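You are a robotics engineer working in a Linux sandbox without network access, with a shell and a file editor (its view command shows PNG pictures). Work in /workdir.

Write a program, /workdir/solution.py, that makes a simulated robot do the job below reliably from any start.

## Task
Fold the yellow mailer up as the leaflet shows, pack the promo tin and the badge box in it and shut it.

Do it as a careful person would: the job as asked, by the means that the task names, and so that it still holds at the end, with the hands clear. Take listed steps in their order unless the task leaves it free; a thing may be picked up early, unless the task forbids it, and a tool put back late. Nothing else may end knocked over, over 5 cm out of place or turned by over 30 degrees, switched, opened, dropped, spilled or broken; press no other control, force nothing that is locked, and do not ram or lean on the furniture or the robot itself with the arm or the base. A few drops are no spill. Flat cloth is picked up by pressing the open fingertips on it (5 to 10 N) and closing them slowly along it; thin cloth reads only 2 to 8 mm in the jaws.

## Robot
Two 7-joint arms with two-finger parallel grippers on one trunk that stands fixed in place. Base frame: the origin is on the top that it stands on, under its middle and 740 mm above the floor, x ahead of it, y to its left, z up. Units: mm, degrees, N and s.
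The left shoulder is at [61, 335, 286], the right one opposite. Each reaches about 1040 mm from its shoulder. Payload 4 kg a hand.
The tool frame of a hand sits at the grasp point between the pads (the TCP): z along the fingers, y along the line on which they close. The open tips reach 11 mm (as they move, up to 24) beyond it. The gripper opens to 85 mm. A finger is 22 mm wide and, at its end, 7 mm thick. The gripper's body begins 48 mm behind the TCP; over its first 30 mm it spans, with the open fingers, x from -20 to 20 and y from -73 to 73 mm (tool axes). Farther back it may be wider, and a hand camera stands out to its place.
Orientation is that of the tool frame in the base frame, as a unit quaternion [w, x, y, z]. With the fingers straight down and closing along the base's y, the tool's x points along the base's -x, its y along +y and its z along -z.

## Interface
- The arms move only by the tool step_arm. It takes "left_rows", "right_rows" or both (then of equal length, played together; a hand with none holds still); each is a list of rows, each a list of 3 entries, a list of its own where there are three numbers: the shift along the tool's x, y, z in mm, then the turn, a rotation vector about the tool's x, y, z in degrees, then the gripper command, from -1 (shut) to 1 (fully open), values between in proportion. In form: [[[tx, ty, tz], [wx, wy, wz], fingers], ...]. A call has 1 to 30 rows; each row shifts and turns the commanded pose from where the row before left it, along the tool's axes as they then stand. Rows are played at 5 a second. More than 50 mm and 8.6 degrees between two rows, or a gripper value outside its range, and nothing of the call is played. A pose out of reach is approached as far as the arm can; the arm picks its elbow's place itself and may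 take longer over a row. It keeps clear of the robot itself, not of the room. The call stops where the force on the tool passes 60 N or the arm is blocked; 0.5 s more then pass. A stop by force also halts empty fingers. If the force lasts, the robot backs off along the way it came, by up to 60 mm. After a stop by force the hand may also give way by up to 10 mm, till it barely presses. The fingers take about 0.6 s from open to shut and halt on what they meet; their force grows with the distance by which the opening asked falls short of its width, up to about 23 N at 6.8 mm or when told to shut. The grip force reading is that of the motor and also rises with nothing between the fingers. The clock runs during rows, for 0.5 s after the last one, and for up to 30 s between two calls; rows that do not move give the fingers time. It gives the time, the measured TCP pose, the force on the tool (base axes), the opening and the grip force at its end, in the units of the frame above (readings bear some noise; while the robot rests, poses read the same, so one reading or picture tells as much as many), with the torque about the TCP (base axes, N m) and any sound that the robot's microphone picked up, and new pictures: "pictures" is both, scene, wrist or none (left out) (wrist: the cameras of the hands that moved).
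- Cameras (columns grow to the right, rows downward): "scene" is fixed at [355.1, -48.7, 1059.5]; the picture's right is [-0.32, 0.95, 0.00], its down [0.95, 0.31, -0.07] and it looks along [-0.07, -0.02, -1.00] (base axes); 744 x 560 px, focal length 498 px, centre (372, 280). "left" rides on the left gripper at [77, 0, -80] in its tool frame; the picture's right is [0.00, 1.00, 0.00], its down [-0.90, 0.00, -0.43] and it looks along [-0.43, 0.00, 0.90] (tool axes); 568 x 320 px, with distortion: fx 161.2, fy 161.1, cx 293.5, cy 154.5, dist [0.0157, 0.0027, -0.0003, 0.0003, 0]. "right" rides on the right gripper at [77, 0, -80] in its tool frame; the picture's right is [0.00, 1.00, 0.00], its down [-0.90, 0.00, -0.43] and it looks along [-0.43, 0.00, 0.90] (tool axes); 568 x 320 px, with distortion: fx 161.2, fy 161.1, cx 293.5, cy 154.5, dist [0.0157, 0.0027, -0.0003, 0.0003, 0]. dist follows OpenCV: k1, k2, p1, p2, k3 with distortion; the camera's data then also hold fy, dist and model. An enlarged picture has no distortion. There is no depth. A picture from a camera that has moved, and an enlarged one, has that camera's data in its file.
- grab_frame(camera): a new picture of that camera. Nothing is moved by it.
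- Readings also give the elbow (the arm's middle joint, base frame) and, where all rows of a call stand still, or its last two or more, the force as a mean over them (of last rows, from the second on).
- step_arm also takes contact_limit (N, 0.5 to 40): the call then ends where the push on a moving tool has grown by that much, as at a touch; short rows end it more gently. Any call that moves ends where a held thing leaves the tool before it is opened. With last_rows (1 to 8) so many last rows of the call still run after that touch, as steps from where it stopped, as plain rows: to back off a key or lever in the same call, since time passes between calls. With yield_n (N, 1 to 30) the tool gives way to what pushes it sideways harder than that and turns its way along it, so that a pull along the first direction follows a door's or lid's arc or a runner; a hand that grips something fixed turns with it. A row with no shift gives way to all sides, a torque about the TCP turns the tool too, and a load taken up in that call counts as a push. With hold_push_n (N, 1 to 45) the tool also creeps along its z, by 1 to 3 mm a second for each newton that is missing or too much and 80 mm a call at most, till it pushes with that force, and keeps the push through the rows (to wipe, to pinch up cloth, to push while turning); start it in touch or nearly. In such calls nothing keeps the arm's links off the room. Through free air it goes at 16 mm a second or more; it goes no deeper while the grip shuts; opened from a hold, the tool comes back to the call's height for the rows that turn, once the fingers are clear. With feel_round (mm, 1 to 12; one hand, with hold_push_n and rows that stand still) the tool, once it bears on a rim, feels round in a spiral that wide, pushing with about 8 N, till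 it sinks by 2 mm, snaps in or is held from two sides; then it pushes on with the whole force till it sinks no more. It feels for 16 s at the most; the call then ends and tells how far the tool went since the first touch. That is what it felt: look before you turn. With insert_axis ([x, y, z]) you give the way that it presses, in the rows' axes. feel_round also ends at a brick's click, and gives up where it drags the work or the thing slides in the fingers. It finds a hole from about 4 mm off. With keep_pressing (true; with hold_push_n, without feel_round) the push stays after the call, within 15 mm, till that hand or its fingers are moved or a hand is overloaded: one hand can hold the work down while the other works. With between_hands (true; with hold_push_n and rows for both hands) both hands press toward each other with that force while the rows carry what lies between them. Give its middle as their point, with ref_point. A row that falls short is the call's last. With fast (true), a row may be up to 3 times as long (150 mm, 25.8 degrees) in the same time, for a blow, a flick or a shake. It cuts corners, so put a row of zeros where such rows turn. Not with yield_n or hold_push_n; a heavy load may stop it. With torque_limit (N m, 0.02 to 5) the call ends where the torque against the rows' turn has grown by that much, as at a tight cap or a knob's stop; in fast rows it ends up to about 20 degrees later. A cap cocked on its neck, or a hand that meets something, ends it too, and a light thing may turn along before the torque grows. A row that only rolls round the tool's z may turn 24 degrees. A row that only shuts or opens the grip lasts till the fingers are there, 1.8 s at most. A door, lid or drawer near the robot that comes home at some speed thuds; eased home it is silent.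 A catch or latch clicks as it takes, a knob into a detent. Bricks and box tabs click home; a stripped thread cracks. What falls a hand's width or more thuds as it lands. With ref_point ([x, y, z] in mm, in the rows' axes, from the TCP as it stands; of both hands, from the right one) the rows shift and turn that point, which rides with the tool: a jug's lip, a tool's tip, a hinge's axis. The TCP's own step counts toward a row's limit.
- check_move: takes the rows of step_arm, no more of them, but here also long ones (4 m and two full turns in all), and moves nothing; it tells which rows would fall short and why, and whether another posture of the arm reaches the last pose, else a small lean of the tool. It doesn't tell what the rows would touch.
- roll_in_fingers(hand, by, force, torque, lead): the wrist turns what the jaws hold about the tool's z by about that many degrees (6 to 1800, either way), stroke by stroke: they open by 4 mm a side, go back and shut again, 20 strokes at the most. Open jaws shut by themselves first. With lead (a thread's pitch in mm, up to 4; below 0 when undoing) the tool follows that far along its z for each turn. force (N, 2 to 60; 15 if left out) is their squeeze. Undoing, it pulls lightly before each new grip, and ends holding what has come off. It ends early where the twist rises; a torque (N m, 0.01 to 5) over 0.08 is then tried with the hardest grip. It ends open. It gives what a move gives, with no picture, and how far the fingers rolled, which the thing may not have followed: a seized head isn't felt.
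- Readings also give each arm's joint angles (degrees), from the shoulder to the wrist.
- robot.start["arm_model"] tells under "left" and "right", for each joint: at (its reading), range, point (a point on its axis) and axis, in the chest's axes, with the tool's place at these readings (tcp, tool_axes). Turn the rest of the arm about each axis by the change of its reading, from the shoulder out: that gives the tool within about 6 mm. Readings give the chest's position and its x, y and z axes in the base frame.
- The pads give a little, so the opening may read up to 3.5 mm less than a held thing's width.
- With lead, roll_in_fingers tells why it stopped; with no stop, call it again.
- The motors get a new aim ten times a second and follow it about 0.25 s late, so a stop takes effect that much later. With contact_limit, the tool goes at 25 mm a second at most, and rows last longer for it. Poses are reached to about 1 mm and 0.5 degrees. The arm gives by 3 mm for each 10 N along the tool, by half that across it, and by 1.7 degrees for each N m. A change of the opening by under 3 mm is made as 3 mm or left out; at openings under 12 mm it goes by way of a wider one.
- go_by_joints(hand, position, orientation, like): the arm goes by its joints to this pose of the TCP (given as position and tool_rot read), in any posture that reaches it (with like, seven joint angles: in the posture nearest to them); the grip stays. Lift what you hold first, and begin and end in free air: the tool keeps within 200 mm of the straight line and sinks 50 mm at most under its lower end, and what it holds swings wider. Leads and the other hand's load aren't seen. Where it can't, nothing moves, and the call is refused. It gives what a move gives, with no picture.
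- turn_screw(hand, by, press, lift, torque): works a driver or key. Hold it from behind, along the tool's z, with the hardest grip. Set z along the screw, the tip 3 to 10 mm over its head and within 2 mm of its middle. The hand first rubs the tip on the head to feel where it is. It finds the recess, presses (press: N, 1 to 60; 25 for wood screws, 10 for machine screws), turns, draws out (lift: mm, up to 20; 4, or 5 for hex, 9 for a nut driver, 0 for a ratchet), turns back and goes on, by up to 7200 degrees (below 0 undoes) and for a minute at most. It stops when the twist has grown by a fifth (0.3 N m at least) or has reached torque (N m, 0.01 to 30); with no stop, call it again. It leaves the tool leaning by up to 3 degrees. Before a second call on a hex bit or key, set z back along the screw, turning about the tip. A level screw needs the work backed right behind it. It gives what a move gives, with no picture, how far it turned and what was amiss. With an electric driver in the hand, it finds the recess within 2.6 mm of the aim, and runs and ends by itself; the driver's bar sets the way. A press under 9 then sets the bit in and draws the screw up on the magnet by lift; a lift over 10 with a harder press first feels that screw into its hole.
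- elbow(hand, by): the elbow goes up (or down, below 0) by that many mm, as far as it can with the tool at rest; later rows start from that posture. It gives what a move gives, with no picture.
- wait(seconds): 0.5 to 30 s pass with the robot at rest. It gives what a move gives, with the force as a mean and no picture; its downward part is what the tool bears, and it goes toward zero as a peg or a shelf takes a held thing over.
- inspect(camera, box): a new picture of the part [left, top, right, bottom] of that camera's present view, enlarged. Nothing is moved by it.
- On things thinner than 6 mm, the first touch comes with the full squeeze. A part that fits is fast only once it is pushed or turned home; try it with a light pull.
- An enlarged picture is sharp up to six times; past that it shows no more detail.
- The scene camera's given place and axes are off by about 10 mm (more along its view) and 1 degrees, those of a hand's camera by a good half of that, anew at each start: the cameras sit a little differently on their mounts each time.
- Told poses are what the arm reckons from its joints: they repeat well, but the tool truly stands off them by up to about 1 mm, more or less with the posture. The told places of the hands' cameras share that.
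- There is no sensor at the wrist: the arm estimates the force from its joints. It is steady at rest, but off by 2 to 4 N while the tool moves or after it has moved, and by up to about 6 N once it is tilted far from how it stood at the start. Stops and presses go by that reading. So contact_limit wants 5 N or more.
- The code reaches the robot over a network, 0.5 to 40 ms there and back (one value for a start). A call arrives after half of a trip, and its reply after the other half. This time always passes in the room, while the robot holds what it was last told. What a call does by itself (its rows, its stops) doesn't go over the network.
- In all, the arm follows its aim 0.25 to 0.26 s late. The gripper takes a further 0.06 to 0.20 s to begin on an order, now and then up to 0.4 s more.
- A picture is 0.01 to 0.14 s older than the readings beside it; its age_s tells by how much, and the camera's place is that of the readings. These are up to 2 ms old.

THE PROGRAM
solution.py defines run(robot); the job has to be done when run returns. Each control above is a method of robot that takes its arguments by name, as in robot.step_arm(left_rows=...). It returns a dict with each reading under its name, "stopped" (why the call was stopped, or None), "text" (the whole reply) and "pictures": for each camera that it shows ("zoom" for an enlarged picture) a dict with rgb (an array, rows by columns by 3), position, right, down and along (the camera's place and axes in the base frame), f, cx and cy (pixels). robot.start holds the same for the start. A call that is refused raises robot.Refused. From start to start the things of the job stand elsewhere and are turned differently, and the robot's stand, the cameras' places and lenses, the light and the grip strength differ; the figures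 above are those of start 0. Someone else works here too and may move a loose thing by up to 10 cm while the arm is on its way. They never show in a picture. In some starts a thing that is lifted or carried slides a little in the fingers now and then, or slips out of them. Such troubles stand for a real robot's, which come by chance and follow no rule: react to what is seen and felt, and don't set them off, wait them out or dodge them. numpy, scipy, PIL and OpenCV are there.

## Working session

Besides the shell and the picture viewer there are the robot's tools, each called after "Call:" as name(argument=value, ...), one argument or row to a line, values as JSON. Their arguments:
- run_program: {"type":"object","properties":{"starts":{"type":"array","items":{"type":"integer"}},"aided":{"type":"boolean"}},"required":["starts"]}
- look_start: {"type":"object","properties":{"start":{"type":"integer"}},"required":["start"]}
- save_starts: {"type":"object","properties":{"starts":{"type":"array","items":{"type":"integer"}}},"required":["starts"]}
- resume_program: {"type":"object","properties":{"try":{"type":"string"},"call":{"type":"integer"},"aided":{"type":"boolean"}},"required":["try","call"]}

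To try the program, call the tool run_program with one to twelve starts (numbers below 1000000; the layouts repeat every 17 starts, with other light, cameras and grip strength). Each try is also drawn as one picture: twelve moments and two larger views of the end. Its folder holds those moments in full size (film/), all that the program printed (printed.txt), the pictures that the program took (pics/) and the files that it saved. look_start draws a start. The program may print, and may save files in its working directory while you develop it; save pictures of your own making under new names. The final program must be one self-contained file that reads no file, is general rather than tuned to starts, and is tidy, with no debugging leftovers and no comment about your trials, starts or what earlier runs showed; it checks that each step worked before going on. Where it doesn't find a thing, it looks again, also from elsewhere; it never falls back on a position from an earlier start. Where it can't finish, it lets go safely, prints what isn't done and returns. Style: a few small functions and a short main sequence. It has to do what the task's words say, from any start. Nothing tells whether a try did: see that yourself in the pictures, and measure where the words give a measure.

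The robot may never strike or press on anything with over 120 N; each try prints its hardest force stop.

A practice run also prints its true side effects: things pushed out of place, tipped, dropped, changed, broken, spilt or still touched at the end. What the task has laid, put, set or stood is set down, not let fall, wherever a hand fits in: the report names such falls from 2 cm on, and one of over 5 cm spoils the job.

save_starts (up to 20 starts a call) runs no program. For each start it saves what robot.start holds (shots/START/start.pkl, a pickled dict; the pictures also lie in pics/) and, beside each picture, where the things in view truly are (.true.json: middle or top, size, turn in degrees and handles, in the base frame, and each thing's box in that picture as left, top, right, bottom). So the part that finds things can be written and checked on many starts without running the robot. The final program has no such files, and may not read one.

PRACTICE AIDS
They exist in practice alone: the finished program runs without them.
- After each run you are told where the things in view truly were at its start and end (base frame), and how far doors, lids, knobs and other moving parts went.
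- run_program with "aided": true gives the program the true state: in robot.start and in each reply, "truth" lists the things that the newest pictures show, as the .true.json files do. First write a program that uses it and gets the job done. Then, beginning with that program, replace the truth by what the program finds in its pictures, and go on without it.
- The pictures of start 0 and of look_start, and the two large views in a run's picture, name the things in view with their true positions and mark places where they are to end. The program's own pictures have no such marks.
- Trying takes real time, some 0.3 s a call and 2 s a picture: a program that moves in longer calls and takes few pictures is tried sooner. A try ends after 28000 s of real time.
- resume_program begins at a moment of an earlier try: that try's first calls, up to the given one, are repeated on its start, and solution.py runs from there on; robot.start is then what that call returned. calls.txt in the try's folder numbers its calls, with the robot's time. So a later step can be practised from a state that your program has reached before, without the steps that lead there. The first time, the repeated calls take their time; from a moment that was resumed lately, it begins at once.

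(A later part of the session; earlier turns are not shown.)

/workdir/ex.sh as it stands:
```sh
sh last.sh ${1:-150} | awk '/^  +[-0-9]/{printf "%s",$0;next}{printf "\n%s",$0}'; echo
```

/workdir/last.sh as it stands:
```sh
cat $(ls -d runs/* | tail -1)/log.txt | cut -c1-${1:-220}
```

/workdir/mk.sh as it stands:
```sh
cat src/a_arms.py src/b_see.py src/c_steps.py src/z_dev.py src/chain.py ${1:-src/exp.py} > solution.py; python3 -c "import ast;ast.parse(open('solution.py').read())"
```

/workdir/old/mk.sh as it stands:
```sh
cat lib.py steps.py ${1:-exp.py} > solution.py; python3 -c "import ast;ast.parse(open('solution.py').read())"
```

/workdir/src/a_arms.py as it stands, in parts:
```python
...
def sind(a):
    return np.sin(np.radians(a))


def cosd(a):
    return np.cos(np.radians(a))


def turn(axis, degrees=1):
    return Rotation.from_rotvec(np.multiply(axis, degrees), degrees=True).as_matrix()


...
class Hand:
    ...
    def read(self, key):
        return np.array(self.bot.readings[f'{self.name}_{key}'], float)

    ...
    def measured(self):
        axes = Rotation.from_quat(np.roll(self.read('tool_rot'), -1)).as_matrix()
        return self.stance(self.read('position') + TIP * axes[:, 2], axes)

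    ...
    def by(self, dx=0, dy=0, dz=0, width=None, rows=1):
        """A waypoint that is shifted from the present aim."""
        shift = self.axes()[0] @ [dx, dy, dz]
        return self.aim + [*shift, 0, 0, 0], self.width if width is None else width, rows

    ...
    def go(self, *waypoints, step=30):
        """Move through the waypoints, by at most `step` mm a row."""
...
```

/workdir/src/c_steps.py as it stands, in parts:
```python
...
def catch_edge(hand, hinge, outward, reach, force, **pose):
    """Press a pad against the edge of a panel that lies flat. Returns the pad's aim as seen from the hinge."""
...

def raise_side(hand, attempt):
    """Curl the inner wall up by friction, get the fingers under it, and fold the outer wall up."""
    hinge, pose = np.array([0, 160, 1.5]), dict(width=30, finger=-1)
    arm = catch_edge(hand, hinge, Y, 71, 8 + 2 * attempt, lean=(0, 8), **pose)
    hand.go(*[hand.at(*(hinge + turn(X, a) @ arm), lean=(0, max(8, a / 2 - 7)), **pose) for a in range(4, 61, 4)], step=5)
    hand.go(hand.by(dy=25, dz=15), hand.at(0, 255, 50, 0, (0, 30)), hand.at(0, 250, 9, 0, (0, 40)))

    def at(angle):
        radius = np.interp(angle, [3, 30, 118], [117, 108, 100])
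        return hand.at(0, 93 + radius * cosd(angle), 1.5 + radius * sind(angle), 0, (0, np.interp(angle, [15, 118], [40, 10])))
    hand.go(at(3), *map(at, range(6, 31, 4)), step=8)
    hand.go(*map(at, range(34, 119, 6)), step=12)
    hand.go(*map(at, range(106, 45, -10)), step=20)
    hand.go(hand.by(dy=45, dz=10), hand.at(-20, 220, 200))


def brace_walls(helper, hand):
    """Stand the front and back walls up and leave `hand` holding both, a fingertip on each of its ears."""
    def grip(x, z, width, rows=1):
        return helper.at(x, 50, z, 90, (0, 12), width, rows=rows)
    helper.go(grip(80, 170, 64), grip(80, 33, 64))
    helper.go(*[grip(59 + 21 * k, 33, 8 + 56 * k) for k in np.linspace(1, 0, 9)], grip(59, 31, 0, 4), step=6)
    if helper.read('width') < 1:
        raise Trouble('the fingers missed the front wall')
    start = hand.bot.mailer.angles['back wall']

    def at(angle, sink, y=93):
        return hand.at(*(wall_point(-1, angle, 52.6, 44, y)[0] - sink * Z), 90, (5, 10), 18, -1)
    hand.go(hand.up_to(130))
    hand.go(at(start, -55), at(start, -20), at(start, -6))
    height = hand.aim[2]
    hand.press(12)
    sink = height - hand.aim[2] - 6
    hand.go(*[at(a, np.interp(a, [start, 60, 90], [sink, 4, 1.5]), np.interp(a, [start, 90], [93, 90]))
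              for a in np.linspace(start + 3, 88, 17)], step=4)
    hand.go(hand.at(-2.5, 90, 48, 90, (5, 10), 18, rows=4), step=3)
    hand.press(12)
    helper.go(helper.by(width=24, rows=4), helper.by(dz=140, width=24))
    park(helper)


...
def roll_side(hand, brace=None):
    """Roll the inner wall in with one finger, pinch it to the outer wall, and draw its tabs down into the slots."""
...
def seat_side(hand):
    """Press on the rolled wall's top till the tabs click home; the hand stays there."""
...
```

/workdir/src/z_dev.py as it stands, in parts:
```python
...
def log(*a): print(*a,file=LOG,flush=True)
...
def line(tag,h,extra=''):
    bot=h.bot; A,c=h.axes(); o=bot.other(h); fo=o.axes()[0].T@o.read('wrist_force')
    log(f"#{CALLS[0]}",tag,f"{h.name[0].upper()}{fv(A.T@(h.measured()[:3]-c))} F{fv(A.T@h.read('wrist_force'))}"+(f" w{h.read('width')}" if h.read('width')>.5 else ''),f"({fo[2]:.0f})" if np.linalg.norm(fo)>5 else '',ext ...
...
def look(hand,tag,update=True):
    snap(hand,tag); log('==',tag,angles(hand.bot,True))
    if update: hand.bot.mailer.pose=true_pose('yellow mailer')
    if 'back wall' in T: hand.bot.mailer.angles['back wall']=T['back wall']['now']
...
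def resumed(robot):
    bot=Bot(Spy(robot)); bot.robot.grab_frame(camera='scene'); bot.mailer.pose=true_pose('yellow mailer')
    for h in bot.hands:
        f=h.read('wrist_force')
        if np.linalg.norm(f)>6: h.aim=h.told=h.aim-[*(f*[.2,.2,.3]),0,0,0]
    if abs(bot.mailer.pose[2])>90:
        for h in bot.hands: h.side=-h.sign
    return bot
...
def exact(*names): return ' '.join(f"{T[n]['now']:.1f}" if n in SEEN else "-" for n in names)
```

```bash
cd /workdir && sh ex.sh 130 | cut -c1-170
```

```text
#2 raise2+4 L[-1.0 216.2 4.5] F[0.0 -0.1 -0.5] w29.9 (29)  bw=39 fw=49 lbe=82 lfe=86 rbe=82 rfe=86
#5 raise2+4 L[-1.4 216.4 2.1] F[-0.5 0.8 3.8] w29.9 (29) bear True 
#12 raise2+4 L[-0.4 208.4 1.9] F[-1.2 8.0 4.1] w31.3 (29) bear True 
#13 raise2+5 L[-1.5 170.5 60.9] F[0.1 1.4 2.0] w29.9 (29)  liw=51 low=6 lwt=8       6.3 7.9 51.3
#14 raise2+6 L[-1.2 222.9 21.8] F[-1.6 -0.3 -0.2] w43.9 (29)  liw=26 low=0 lwt=0       0.3 0.3 25.6
#15 raise2+8 L[-0.9 198.1 21.9] F[-1.8 0.0 -2.1] w43.9 (29)         0.3 0.3 25.6
#16 raise2+8 L[-1.5 183.3 21.4] F[0.9 1.7 -1.7] w43.9 (29)         0.3 0.3 25.6
#17 raise2+8 L[-1.5 172.3 25.0] F[-0.4 1.3 -0.8] w43.9 (29)  liw=29       1.8 2.3 29.1
#18 raise2+9 L[-1.0 164.4 33.7] F[-1.2 -0.1 -2.5] w43.9 (29)  low=6 lwt=3       6.0 3.1 31.5
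#19 raise2+9 L[-1.6 161.3 45.8] F[-2.9 2.1 -3.2] w44.3 (29)  liw=33 low=11       11.0 3.8 32.9
#20 raise2+9 L[-0.8 154.0 60.5] F[-0.7 1.0 -3.9] w43.9 (29)  liw=36 low=20       19.7 5.6 35.9
#21 raise2+9 L[-0.9 139.7 78.9] F[-1.8 2.6 -3.2] w44.3 (29)  liw=39 low=33 lwt=6       33.1 6.4 39.0
#22 raise2+9 L[-1.0 119.5 92.0] F[-1.9 0.3 -0.5] w44.3 (30)  low=48       47.7 6.9 40.3
#23 raise2+9 L[-0.9 89.6 99.9] F[-0.5 1.6 -1.2] w43.9 (29)  low=67       67.1 7.0 40.3
#24 raise2+9 L[-0.5 56.6 97.6] F[1.1 2.1 0.0] w43.9 (29)  lbe=88 low=88       87.7 6.8 39.7
#25 raise2+9 L[-1.3 37.8 90.8] F[-1.1 0.9 1.4] w43.9 (29)  lbe=102 lfe=104 low=100       99.5 7.0 40.9
#26 raise2+10 L[-0.8 130.6 85.2] F[-0.8 -0.6 -0.8] w43.9 (29)  lbe=82 lfe=86 liw=26 low=46 lwt=1       46.5 1.4 26.4
#27 raise2+11 L[-20.5 219.7 200.3] F[-0.4 -0.4 -1.9] (29)         46.5 - 26.4
== side bw=39 fw=50 lbe=82 lfe=86 liw=26 low=46 rbe=82 rfe=86
#29 park+2 R[-19.0 222.2 198.8] F[1.2 0.8 0.2]   
== swap lbe=82 lfe=86 liw=26 low=46 rbe=82 rfe=86
#31 hold_floor+1 L[-1.3 45.7 7.0] F[-0.0 0.3 0.6]   
#36 hold_floor+2 L[-1.1 45.7 2.4] F[1.7 2.7 28.1]  bear True 
#37 raise2+4 R[2.9 218.5 3.4] F[0.4 2.2 0.3] w29.9 (28)  
#39 raise2+4 R[2.6 218.7 2.4] F[0.6 2.2 4.0] w29.9 (28) bear True 
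#44 raise2+4 R[2.0 208.6 2.2] F[-0.1 9.4 3.3] w31.3 (28) bear True 
#45 raise2+5 R[1.8 171.7 59.3] F[-0.6 1.8 0.4] w29.9 (28)  riw=52 row=6 rwt=7       5.5 7.4 51.7
#46 raise2+6 R[1.8 225.3 20.7] F[-1.3 2.5 1.1] w43.9 (28)  riw=27 row=0 rwt=0       0.1 0.2 26.7
#47 raise2+8 R[1.5 199.9 20.8] F[0.1 2.5 -0.1] w43.9 (28)         0.1 0.2 26.7
#48 raise2+8 R[2.3 185.7 20.2] F[0.2 1.0 -0.7] w43.9 (28)         0.1 0.2 26.7
#49 raise2+8 R[2.5 174.6 24.1] F[-1.3 1.8 0.0] w43.9 (28)         1.1 1.8 29.0
#50 raise2+9 R[2.0 166.0 32.6] F[-1.5 3.5 0.3] w43.9 (28)  riw=32 row=5       5.3 2.7 31.9
#51 raise2+9 R[1.6 162.9 45.4] F[-1.1 2.9 -2.0] w43.9 (28)  row=10 rwt=4       10.3 3.6 33.2
#52 raise2+9 R[2.2 155.9 59.3] F[0.9 2.3 -0.7] w43.9 (28)  riw=35 row=19       18.9 4.8 35.3
#53 raise2+9 R[1.7 141.4 77.9] F[-0.4 3.8 0.8] w44.3 (28)  riw=38 row=32       32.5 5.6 38.3
#54 raise2+9 R[1.3 121.8 90.4] F[-1.9 4.2 0.7] w43.9 (29)  riw=41 row=46 rwt=6       46.5 6.4 40.9
#55 raise2+9 R[1.1 90.8 99.2] F[1.0 2.8 0.4] w43.9 (28)  row=67       66.7 6.8 41.1
#56 raise2+9 R[1.4 58.6 96.2] F[-0.5 3.1 1.5] w43.9 (28)  rbe=87 row=87       86.8 6.9 41.8
#57 raise2+9 R[1.0 39.9 90.0] F[1.0 3.9 1.1] w43.9 (28)  rbe=102 rfe=104 row=99       98.9 7.2 42.0
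#58 raise2+10 R[1.8 132.0 84.5] F[-0.2 1.2 -0.3] w43.9 (28)  rbe=82 rfe=87 riw=27 row=46 rwt=1       46.0 1.4 27.4
#59 raise2+11 R[-19.0 222.1 198.8] F[0.6 1.7 0.5] (28)         46.0 - 27.4
== side bw=39 fw=51 lbe=82 lfe=86 liw=26 low=46 rbe=82 rfe=87 riw=27 row=46
#62 brace_walls+4 R[81.4 50.5 25.6] F[0.4 2.9 1.9] w64.4 (28)  
#63 brace_walls+5 R[58.6 51.9 32.4] F[-1.0 5.4 6.8] w3.2 (28)  fw=90
#64 brace_walls+12 L[1.1 50.3 129.7] F[-1.1 -0.3 -3.0] (10)  
#66 brace_walls+13 L[-63.9 93.0 73.7] F[-1.0 -0.3 0.4] w18.0 (9)  
#73 brace_walls+15 L[-66.2 95.6 65.9] F[-0.3 1.7 11.7] w20.5 (8) bear True bw=33 lbe=78
   ! stopped in row 4 (left hand): the held thing left the tool; the commanded pose is now the measured one 
#75 brace_walls+17 L[-6.8 89.6 54.4] F[1.1 0.1 5.3] w18.0 (4)  lbe=87 M[-0,-2,2|0|0]
#76 brace_walls+19 L[-3.0 89.2 51.4] F[-0.4 2.4 7.0] w18.0 (9)  rbe=86 M[-0,-2,2|0|0]
#82 brace_walls+20 L[-2.6 87.2 49.0] F[-0.1 2.8 20.9] w20.2  bear True bw=92 lbe=90 lfe=90 M[-0,-2,2|0|0]
#83 brace_walls+21 R[59.1 50.1 170.6] F[0.6 1.5 0.8] w24.1 (17)  fw=92 lid=-3 M[-0,-2,2|0|0]
#85 park+2 R[-19.9 220.7 199.0] F[0.5 1.6 0.7] (17)  
== braced bw=92 fw=92 lbe=90 lfe=90 liw=26 low=46 lid=-3 riw=27
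```

```bash
cd /workdir && python3 - <<'EOF'
s=open('src/c_steps.py').read()
a=s.index('def raise_side('); b=s.index('def brace_walls(')
s=s[:a]+'''def raise_side(hand, attempt):
    """Curl the inner wall up by friction, get a finger under it close to its crease, and fold the outer wall up."""
    def at(y, z, lean, width=44):
        return hand.at(0, y, z, 0, (0, lean), width, -1)

    def arc(angle):
        return at(93 + 90 * cosd(angle), 1.5 + 90 * sind(angle), np.interp(angle, [45, 114], [45, 20]))
    hinge = np.array([0, 160, 1.5])
    arm = catch_edge(hand, hinge, Y, 71, 8 + 2 * attempt, lean=(0, 8), width=30, finger=-1)
    hand.go(*[at(*(hinge + turn(X, a) @ arm)[1:], max(8, a / 2 - 7), 30) for a in range(4, 61, 4)], step=5)
    hand.go(hand.by(dy=35, dz=15), at(250, 40, 35), at(240, 8, 45))
    hand.go(at(200, 7.5, 45), at(189, 11, 45), *map(arc, range(10, 115, 4)), step=8)
    hand.go(*map(arc, range(102, 51, -10)), hand.by(0), step=20)
    hand.go(hand.by(dy=50, dz=55), hand.at(-20, 220, 200))


'''.replace(", hand.by(0), step",", step")+s[b:]
open('src/c_steps.py','w').write(s)
EOF
cat > src/exp.py <<'EOF'
def run(robot):
    bot=resumed(robot); B,hand=bot.hands; B.width=18; B.go(B.by(rows=2)); look(hand,'braced',False)
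    def ex(): log('      ',exact('right outer wall','right wall top','right inner wall','front wall','back wall'))
    z0=B.measured()[2]
    while B.measured()[2]<z0+3.5: B.go(B.by(dz=1.5,rows=2)); ex()
    while B.measured()[2]>z0+2.0: B.go(B.by(dz=-1,rows=2)); ex()
    def at(y, z, lean): return hand.at(8, y, z, 0, (3, lean))
    hand.go(at(215, 170, 28), at(200, 58, 28), at(165, 58, 28))
    for p in ((137, 77, 20), (112, 85, 12), (89, 82, 5), (82, 79, 0), (79, 74, 0), (77, 69, 0),(76,63,0),(76,59,0),(76,75,0)): hand.go(at(*p),step=6); ex()
    hand.go(at(90, 90, 5), at(130, 95, 15), at(180, 90, 20), step=12); ex(); line('brace',B)
    roll_side(hand); ex(); line('brace',B)
    seat_side(hand); ex()
EOF
sh mk.sh
```

```text
(no output)
```

Call:
resume_program(
  try="045_start30",
  call=153,
  aided=true,
)

```text
start 30: the program ran to its end; ended at 380 s after 43 calls; force stops 0; side effects: mailer left front ear is still touched; mailer left back ear is still touched; mailer right roll is still touched; picture: runs/049_start30/film.png
truly, at the start (base frame, mm): yellow mailer middle [236.0, -40.0, 2.0], turned 53.0 degrees; promo tin middle [274.0, 258.0, 10.0], turned -28.0 degrees; yellow mailer inside top [233.0, -37.0, 3.0], turned 53.0 degrees; badge box middle [259.0, -360.0, 10.0], turned 158.0 degrees; yellow mailer right front ear middle [377.0, -1.0, 2.0], turned to -0.0 degrees (shut 90.0, open 0.0); yellow mailer right inner wall middle [353.0, 115.0, 2.0], turned to 0.0 degrees (shut 90.0, open 0.0); yellow mailer right wall top middle [333.0, 87.0, 2.0], turned to 0.0 degrees (shut 90.0, open 0.0); yellow mailer right outer wall middle [312.0, 60.0, 2.0], turned to -0.0 degrees (shut 90.0, open 0.0); yellow mailer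 right back ear middle [235.0, 107.0, 2.0], turned to 0.0 degrees (shut 90.0, open 0.0); yellow mailer front wall middle [307.0, -94.0, 2.0], turned to 0.0 degrees (shut 90.0, open 0.0); yellow mailer back wall middle [164.0, 15.0, 2.0], turned to -0.0 degrees (shut 90.0, open 0.0); yellow mailer right lid wing middle [156.0, 153.0, 2.0], turned to 0.0 degrees (shut 90.0, open 0.0); yellow mailer left front ear middle [236.0, -186.0, 2.0], turned to -0.0 degrees (shut 90.0, open 0.0); green patch lead middle [293.0, 390.0, 3.0]; yellow mailer lid middle [93.0, 69.0, 2.0], turned to -0.0 degrees (shut 90.0, open 0.0); yellow mailer left outer wall middle [160.0, -139.0, 2.0], turned to -0.0 degrees (shut 90.0, open 0.0)
truly, at the end (base frame, mm): yellow mailer middle [337.0, -46.0, 2.0], turned -87.0 degrees; promo tin middle [274.0, 258.0, 10.0], turned -28.0 degrees; yellow mailer inside top [341.0, -46.0, 3.0], turned -87.0 degrees; badge box middle [259.0, -360.0, 10.0], turned 158.0 degrees; yellow mailer right wall top middle [342.0, -135.0, 64.0], turned to 94.1 degrees (shut 90.0, open 0.0); yellow mailer left front ear middle [299.0, 43.0, 32.0], turned to 88.3 degrees (shut 90.0, open 0.0); yellow mailer left back ear middle [366.0, 46.0, 33.0], turned to 90.3 degrees (shut 90.0, open 0.0); yellow mailer right outer wall middle [342.0, -139.0, 33.0], turned to 90.4 degrees (shut 90.0, open 0.0); yellow mailer right inner wall middle [342.0, -132.0, 33.0], turned to 86.3 degrees (shut 90.0, open 0.0); yellow mailer left outer wall middle [331.0, 73.0, 20.0], turned to 36.5 degrees (shut 90.0, open 0.0); yellow mailer right front ear middle [309.0, -137.0, 32.0], turned to 90.0 degrees (shut 90.0, open 0.0); yellow mailer left wall top middle [329.0, 101.0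, 41.0], turned to 6.7 degrees (shut 90.0, open 0.0); yellow mailer left inner wall middle [328.0, 115.0, 72.0], turned to 23.5 degrees (shut 90.0, open 0.0); yellow mailer right back ear middle [376.0, -134.0, 33.0], turned to 90.0 degrees (shut 90.0, open 0.0); yellow mailer right lid wing middle [408.0, -148.0, 122.0], turned to -0.7 degrees (shut 90.0, open 0.0); yellow mailer left lid wing middle [397.0, 63.0, 122.0], turned to -1.3 degrees (shut 90.0, open 0.0)
truly, parts that move: yellow mailer right front ear turns from 90 (shut) to 0 (open) degrees: -0 at the start, -0 to 90 on the way, 90 at the end; yellow mailer right inner wall turns from 90 (shut) to 0 (open) degrees: 0 at the start, 0 to 100 on the way, 86.3 at the end; yellow mailer right wall top turns from 90 (shut) to 0 (open) degrees: 0 at the start, 0 to 94.1 on the way, 94.1 at the end; yellow mailer right outer wall turns from 90 (shut) to 0 (open) degrees: -0 at the start, -0 to 90.4 on the way, 90.4 at the end; yellow mailer right back ear turns from 90 (shut) to 0 (open) degrees: 0 at the start, 0 to 90.1 on the way, 90 at the end; yellow mailer front wall turns from 90 (shut) to 0 (open) degrees: 0 at the start, 0 to 90.9 on the way, 89 at the end; yellow mailer back wall turns from 90 (shut) to 0 (open) degrees: -0 at the start, -0 to 92.3 on the way, 87.3 at the end; yellow mailer right lid wing turns from 90 (shut) to 0 (open) degrees: 0 at the start, -0.7 to 0 on the way, -0.7 at the end
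```

```bash
cd /workdir && sh ex.sh 130 | cut -c1-170
```

```text
#2 run+1 L[-2.1 88.0 49.6] F[0.9 1.2 18.7] w19.1   bw=92 fw=91 lbe=89 lfe=87 liw=24 low=39 lwt=7 lid=-3 riw=27
== braced bw=92 fw=91 lbe=89 lfe=87 liw=24 low=39 lwt=7 lid=-3 riw=27
#4 run+4 L[-1.8 88.1 49.7] F[1.4 -0.5 15.0] w18.7          - - 26.8 90.7 92.3
#5 run+4 L[-1.6 88.3 49.8] F[1.1 -0.6 13.0] w18.7          - - 26.8 90.6 92.3
#6 run+4 L[-0.9 89.1 49.7] F[0.5 1.5 9.0] w18.4          - - 26.8 90.4 92.3
#7 run+4 L[-0.6 89.3 49.8] F[-0.3 1.4 6.9] w18.4          - - 26.8 90.2 92.3
#8 run+4 L[-1.1 89.8 50.5] F[-0.0 2.4 3.4] w18.4          - - 26.7 89.7 91.6
#9 run+4 L[-0.9 90.1 51.2] F[-1.2 1.4 2.4] w18.4   bw=90       - - 26.7 88.8 89.5
#10 run+4 L[-1.0 90.2 52.5] F[-2.4 1.7 2.4] w18.0   fw=88       - - 26.7 87.8 87.7
#11 run+4 L[-1.5 90.2 53.8] F[-1.6 1.1 2.9] w18.0   bw=84       - - 26.7 86.5 83.8
#12 run+5 L[-1.7 90.2 53.9] F[-1.7 1.1 2.8] w17.6          - - 26.7 86.3 83.5
#13 run+5 L[-1.6 90.0 53.4] F[-1.2 1.0 5.3] w18.0          - - 26.7 86.7 83.7
#14 run+5 L[-1.3 89.8 52.7] F[-1.1 0.8 6.3] w18.0          - - 26.7 87.5 84.6
#15 run+5 L[-1.4 89.6 51.7] F[-0.7 1.5 6.9] w18.0          - - 26.7 88.5 85.7
#16 run+5 L[-1.2 89.3 50.8] F[-0.8 2.0 7.1] w18.4   bw=87       - - 26.7 89.4 86.8
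#17 run+7 R[8.3 164.9 58.2] F[-0.1 2.1 -0.5] (7)  rbe=82 rfe=87 riw=30 row=38 rwt=5
#18 run+8 R[8.6 137.5 76.6] F[-0.2 2.3 -1.6] (7)  rbe=86 row=58       58.1 4.8 30.0 - -
#19 run+8 R[8.7 112.3 85.1] F[0.9 3.7 0.2] (7)  row=75       75.2 5.2 29.9 - -
#20 run+8 R[8.5 90.0 81.6] F[0.4 3.1 1.1] (7)  rbe=90 rfe=90 riw=34 row=90       89.7 7.2 34.1 - -
#21 run+8 R[8.8 82.9 79.5] F[0.9 4.4 2.7] (8)  riw=45 rwt=14       90.4 14.0 44.9 - -
#22 run+8 R[8.6 80.0 75.5] F[-1.7 4.8 5.9] (8)  riw=53 rwt=22       90.4 21.7 53.2 - -
#23 run+8 R[8.6 77.5 70.8] F[-0.4 4.4 7.5] (7)  rwt=40       90.4 39.5 53.2 - -
#24 run+8 R[8.8 75.9 65.8] F[1.4 2.6 7.5] (8)  riw=46 rwt=65       90.4 65.2 46.0 - -
#25 run+8 R[8.8 75.4 60.9] F[-0.1 0.9 6.2] (8)  riw=43 row=84 rwt=78       83.6 77.6 43.0 - -
#26 run+8 R[9.3 76.6 74.6] F[0.9 2.9 -0.4] (8)  riw=36 row=80 rwt=55       80.0 55.2 35.5 - -
#27 run+9 R[8.9 180.2 89.5] F[-0.8 1.2 -0.2] (7)  riw=28 row=49 rwt=39       48.8 39.1 27.8 89.8 87.3
#27 brace L[-1.3 90.0 50.2] F[-0.3 1.6 7.2] w18.4   
#28 roll_side+4 R[8.3 208.4 62.3] F[0.7 1.8 1.0] w70.6 (7)  
   ! stopped in row 16 (right hand): the held thing left the tool; the commanded pose is now the measured one 
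#31 roll_side+5 R[7.8 90.2 16.0] F[1.6 1.8 0.8] w10.1   riw=100 row=90 rwt=80
   !  heard: click, click
#32 roll_side+9 R[7.9 90.2 15.9] F[0.9 3.8 2.6] w9.4   
#33 roll_side+12 R[7.2 90.2 11.1] F[4.0 8.8 38.8] w9.4          90.2 82.1 98.3 89.0 -
#33 brace L[-2.3 87.3 51.7] F[1.4 1.6 2.3] w18.0 (39)  
#34 seat_side+4 R[6.5 88.8 71.2] F[-0.2 2.4 1.1]   riw=97
#38 seat_side+6 R[6.0 88.0 66.5] F[1.5 2.7 11.6]  bear True 
#40 seat_side+6 R[6.1 87.9 65.6] F[1.7 3.2 21.3]  bear True riw=90 rwt=89
#43 seat_side+6 R[6.2 87.7 65.2] F[2.0 4.3 37.3]  bear True riw=86 rwt=94       90.4 94.1 86.3 - -
```

```bash
cd /workdir && wc -l src/*.py && cat mk.sh last.sh ex.sh
```

```text
  199 src/a_arms.py
   52 src/b_see.py
  310 src/c_steps.py
   41 src/chain.py
   12 src/exp.py
    4 src/full.py
   80 src/z_dev.py
  698 total
cat src/a_arms.py src/b_see.py src/c_steps.py src/z_dev.py src/chain.py ${1:-src/exp.py} > solution.py; python3 -c "import ast;ast.parse(open('solution.py').read())"
cat $(ls -d runs/* | tail -1)/log.txt | cut -c1-${1:-220}
sh last.sh ${1:-150} | awk '/^  +[-0-9]/{printf "%s",$0;next}{printf "\n%s",$0}'; echo
```

```bash
cd /workdir && cat src/a_arms.py src/b_see.py
```

```text
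"""Fold the yellow mailer, pack the promo tin and the badge box in it, and shut it.

Places on the mailer are given in its own frame: the origin is under the middle of its floor, x points from the
lid to the front wall, z up. Each step is written for a hand on the +y side; the other hand mirrors it.
"""
import re

import cv2
import numpy as np
from scipy.optimize import least_squares
from scipy.spatial.transform import Rotation

X, Y, Z = np.eye(3)
TIP = 24.0      # shut fingertips beyond the TCP
WRIST = 333.5   # wrist joint behind the shut fingertips


class Trouble(Exception):
    """A step could not be done."""


def sind(a):
    return np.sin(np.radians(a))


def cosd(a):
    return np.cos(np.radians(a))


def turn(axis, degrees=1):
    return Rotation.from_rotvec(np.multiply(axis, degrees), degrees=True).as_matrix()


def frame(pose):
    """Axes and origin of a thing that stands at pose = (x, y, heading)."""
    return turn(Z, pose[2]), np.array([pose[0], pose[1], 0.0])


# ---------------------------------------------------------------- hands
# A hand's stance is (fingertip x, y, z, heading of its camera side, lean of the wrist toward x, toward y).

def tool_axes(stance):
    return turn([-stance[5], stance[4], 0]) @ turn(Z, stance[3]) @ np.diag([1.0, -1.0, -1.0])


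def shank(lean):
    """Direction from the fingertips to the wrist."""
    return turn([-lean[1], lean[0], 0]) @ Z


def finger_corner(width, finger):
    """End of one pad (finger = 1 or -1), or the point between the two (0), in the tool frame."""
    return np.array([0, finger * width / 2, TIP - 57.15 + np.sqrt(57.15 ** 2 - (width / 2 - 6) ** 2)])


class Hand:
    def __init__(self, bot, name, sign):
        self.bot, self.name, self.sign = bot, name, sign
        self.side = sign  # the side of the mailer's frame that this hand works on
        self.shoulder = np.array([61, 335 * sign, 286.0])
        self.width = 85 if self.read('width') > 80 else self.read('width') * (self.read('width') > 6)
        self.aim = self.told = self.measured()

    def read(self, key):
        return np.array(self.bot.readings[f'{self.name}_{key}'], float)

    def unwrap(self, heading):
        """The same heading within the range of the wrist."""
        middle = -62 * self.sign
        return (heading - middle + 180) % 360 - 180 + middle

    def stance(self, tip, axes):
        up = -axes[:, 2]
        lean = up[:2] * np.degrees(np.arccos(np.clip(up[2], -1, 1))) / max(np.hypot(*up[:2]), 1e-9)
        ahead = turn([lean[1], -lean[0], 0]) @ axes[:, 0]
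        return np.array([*tip, self.unwrap(np.degrees(np.arctan2(ahead[1], ahead[0]))), *lean])

    def measured(self):
        axes = Rotation.from_quat(np.roll(self.read('tool_rot'), -1)).as_matrix()
        return self.stance(self.read('position') + TIP * axes[:, 2], axes)

    def reachable(self, stance):
        """The stance, leaning away from the shoulder where the wrist would come too near to it."""
        stance = stance.copy()
        while np.linalg.norm(gap := stance[:3] + WRIST * shank(stance[4:]) - self.shoulder) < 254:
            stance[4:] += 0.5 * gap[:2] / np.hypot(*gap[:2])
        return stance

    def axes(self, on=None):
        """This hand's (perhaps mirrored) axes on the mailer, or the plain axes of the pose `on`."""
        if on is not None:
            return frame(on)
        axes, origin = frame(self.bot.mailer.pose)
        return axes * [1, self.side, 1], origin

    def at(self, x, y, z, yaw=0, lean=(0, 0), width=0, finger=0, rows=1, on=None):
        """A waypoint that puts the fingertips, or one pad's end, at (x, y, z)."""
        axes, origin = self.axes(on)
        ahead = axes @ [cosd(yaw), sind(yaw), 0]
        heading = self.unwrap(np.degrees(np.arctan2(ahead[1], ahead[0])))
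        stance = np.array([*(origin + axes @ [x, y, z]), heading, *(axes[:2, :2] @ lean)])
        stance[:3] += tool_axes(stance) @ (TIP * Z - finger_corner(width, finger * np.linalg.det(axes)))
        return stance, width, rows

    def by(self, dx=0, dy=0, dz=0, width=None, rows=1):
        """A waypoint that is shifted from the present aim."""
        shift = self.axes()[0] @ [dx, dy, dz]
        return self.aim + [*shift, 0, 0, 0], self.width if width is None else width, rows

    def up_to(self, z):
        return self.by(dz=max(0, z - self.aim[2]))

    def aimed(self, finger):
        """Where a pad's end is told to be, on the mailer."""
        axes, origin = self.axes()
        corner = finger_corner(self.width, finger * self.side) - TIP * Z
        return axes.T @ (self.aim[:3] + tool_axes(self.aim) @ corner - origin)

    def go(self, *waypoints, step=30):
        """Move through the waypoints, by at most `step` mm a row."""
        track, last = [], self.aim
        for stance, width, rows in waypoints:
            way = self.reachable(stance) - self.reachable(last)
            rows = max(rows, int(np.ceil(max(np.linalg.norm(way[:3]) / step, np.linalg.norm(way[3:]) / 6) - 1e-6)))
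            track += [(self.reachable(last + (stance - last) * k / rows), width) for k in range(1, rows + 1)]
            last = stance
        while track:
            track = track[self.bot.play(self, track[:30]):]

    def rows(self, track):
        """The rows of step_arm that follow a list of (stance, width)."""
        rows = []
        for stance, width in track:
            old, new = tool_axes(self.told), tool_axes(stance)
            shift = old.T @ (stance[:3] - TIP * new[:, 2] - self.told[:3] + TIP * old[:, 2])
            twist = Rotation.from_matrix(old.T @ new).as_rotvec(degrees=True)
            rows.append([shift.tolist(), twist.tolist(), min(1.0, width / 42.5 - 1)])
            self.aim = self.told = stance
            self.width = width
        return rows

    def bear(self, direction, force, give=0.3, most=25):
        """Feel along the direction till the push has grown by `force`; False if nothing is met within `most` mm."""
        direction, start, gone = np.array(direction, float), self.read('wrist_force'), 0
        while True:
            felt = self.axes()[0].T @ (self.read('wrist_force') - start)
            push = -felt @ direction
            if push > force - max(1, 0.08 * force):
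                return True
            if gone >= most:
                return False
            advance = min(max((force - push) * give, 0.6), most - gone + 0.01)
            sideways = (felt + push * direction) * [0.3, 0.3, 0] * (push > 5)
            self.go(self.by(*(advance * direction + sideways), rows=2), step=4)
            gone += advance

    def press(self, force):
        if not self.bear(-Z, force):
            raise Trouble(f'the {self.name} hand found nothing to press on')

    def home(self):
        stance = np.array([420, 260 * self.sign, 250, 0, 0, 0.0])
        orientation = np.roll(Rotation.from_matrix(tool_axes(stance)).as_quat(), 1)
        self.bot.readings.update(self.bot.robot.go_by_joints(
            hand=self.name, position=(stance[:3] + TIP * Z).tolist(), orientation=orientation.tolist(),
            like=[0, 20, -20, 88, 8, 75, -20]))
        self.aim = self.told = self.measured()


class Bot:
    def __init__(self, robot):
        self.robot, self.readings = robot, dict(robot.start)
        self.hands = [Hand(self, 'left', 1), Hand(self, 'right', -1)]
        self.mailer = Mailer()
        self.eyes = Eyes(robot)
        self.clicks = 0

    def other(self, hand):
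        return self.hands[hand is self.hands[0]]

    def play(self, hand, track):
        """Play one call and return the number of rows that are done.

        A stop resets both arms' commands to where they stand, so the other hand renews its press in the next call.
        """
        rows, other = {hand.name + '_rows': hand.rows(track)}, self.other(hand)
        if other.told is not other.aim:
            rows[other.name + '_rows'] = other.rows([(other.aim, other.width)] * len(track))
        reply = self.robot.step_arm(**rows)
        self.readings.update(reply)
        self.clicks += reply['text'].count('click')
        if not reply['stopped'] and 'out of reach' not in reply['text']:
            return len(track)
        hand.aim = hand.told = hand.measured()
        if reply['stopped']:
            other.told = other.measured()
        if 'held thing left' not in (reply['stopped'] or ''):
            raise Trouble(f'the {hand.name} hand did not get there: {reply["stopped"] or "out of reach"}')
        return int(re.search(r'row (\d+)', reply['stopped'])[1]) - 1


class Mailer:
    def __init__(self):
        self.pose, self.angles = np.zeros(3), {'back wall': 39}


class Item:
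    def __init__(self, name, size):
        self.name, self.size, self.pose = name, size, np.zeros(3)


class Eyes:
    def __init__(self, robot):
        self.robot = robot


BLANK = np.array([(62, 143), (56, 93), (56, 226), (-56, 226), (-56, 93), (-61, 143), (-120, 143), (-175, 135), (-210, 135), (-238, 80), (-297, 77)])


def plan_turn(start, sense, x_end, items):
    """Poses that turn the blank to face the robot and keep it as clear of the items and the arms' feet as can be."""
    outline = np.vstack([BLANK, BLANK[::-1] * [1, -1]])
    finger_room = [np.array([(-14, -272), (14, -272), (14, 272), (-14, 272)]),
                   np.array([(105, -190), (140, -190), (140, 190), (105, 190)])]
    discs = [(61, 335, 50), (61, -335, 50)]
    for item in items:
        axes, origin = frame(item.pose)
        discs += [(*(origin + k * (item.size[0] - item.size[1]) / 2 * axes[:, 0])[:2], 0.62 * item.size[1]) for k in (-1, 0, 1)]
    discs = np.array(discs)
    grid = np.array([(x, y) for x in np.arange(x_end, min(start[0], x_end) - 30, -10) for y in range(-200, 121, 10)])

    def crowding(polygons, headings):
        free = np.ones((800, 800), np.uint8)
        for polygon in polygons:
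            cv2.fillPoly(free, [np.int32(polygon + 400)], 0)
        room = cv2.distanceTransform(free, cv2.DIST_L2, 5) - cv2.distanceTransform(1 - free, cv2.DIST_L2, 5)
        for heading in headings:
            cells = np.clip((discs[:, :2] - grid[:, None]) @ turn(Z, heading)[:2, :2] + 400, 0, 799).astype(int)
            yield (np.maximum(0, 20 + discs[:, 2] - room[cells[..., 1], cells[..., 0]]) ** 2).sum(1)
    headings = np.linspace(start[2], 180 * sense, 37)[1:]
    travel = ((grid[:, None] - grid) ** 2).sum(2) / 4
    cost, parents = ((grid - start[:2]) ** 2).sum(1) / 4, []
    for crowd in crowding([outline], headings[:-1]):
        options = (cost + crowd)[:, None] + travel
        parents.append(options.argmin(0))
        cost = options.min(0)
    cost += 10 * next(crowding([outline, *finger_room], headings[-1:])) + 1e5 * (x_end - grid[:, 0]) + 0.2 * grid[:, 1] ** 2
    cells = [cost.argmin()]
    for parent in parents[::-1]:
        cells.insert(0, parent[cells[0]])
    return np.column_stack([grid[cells], headings])
```

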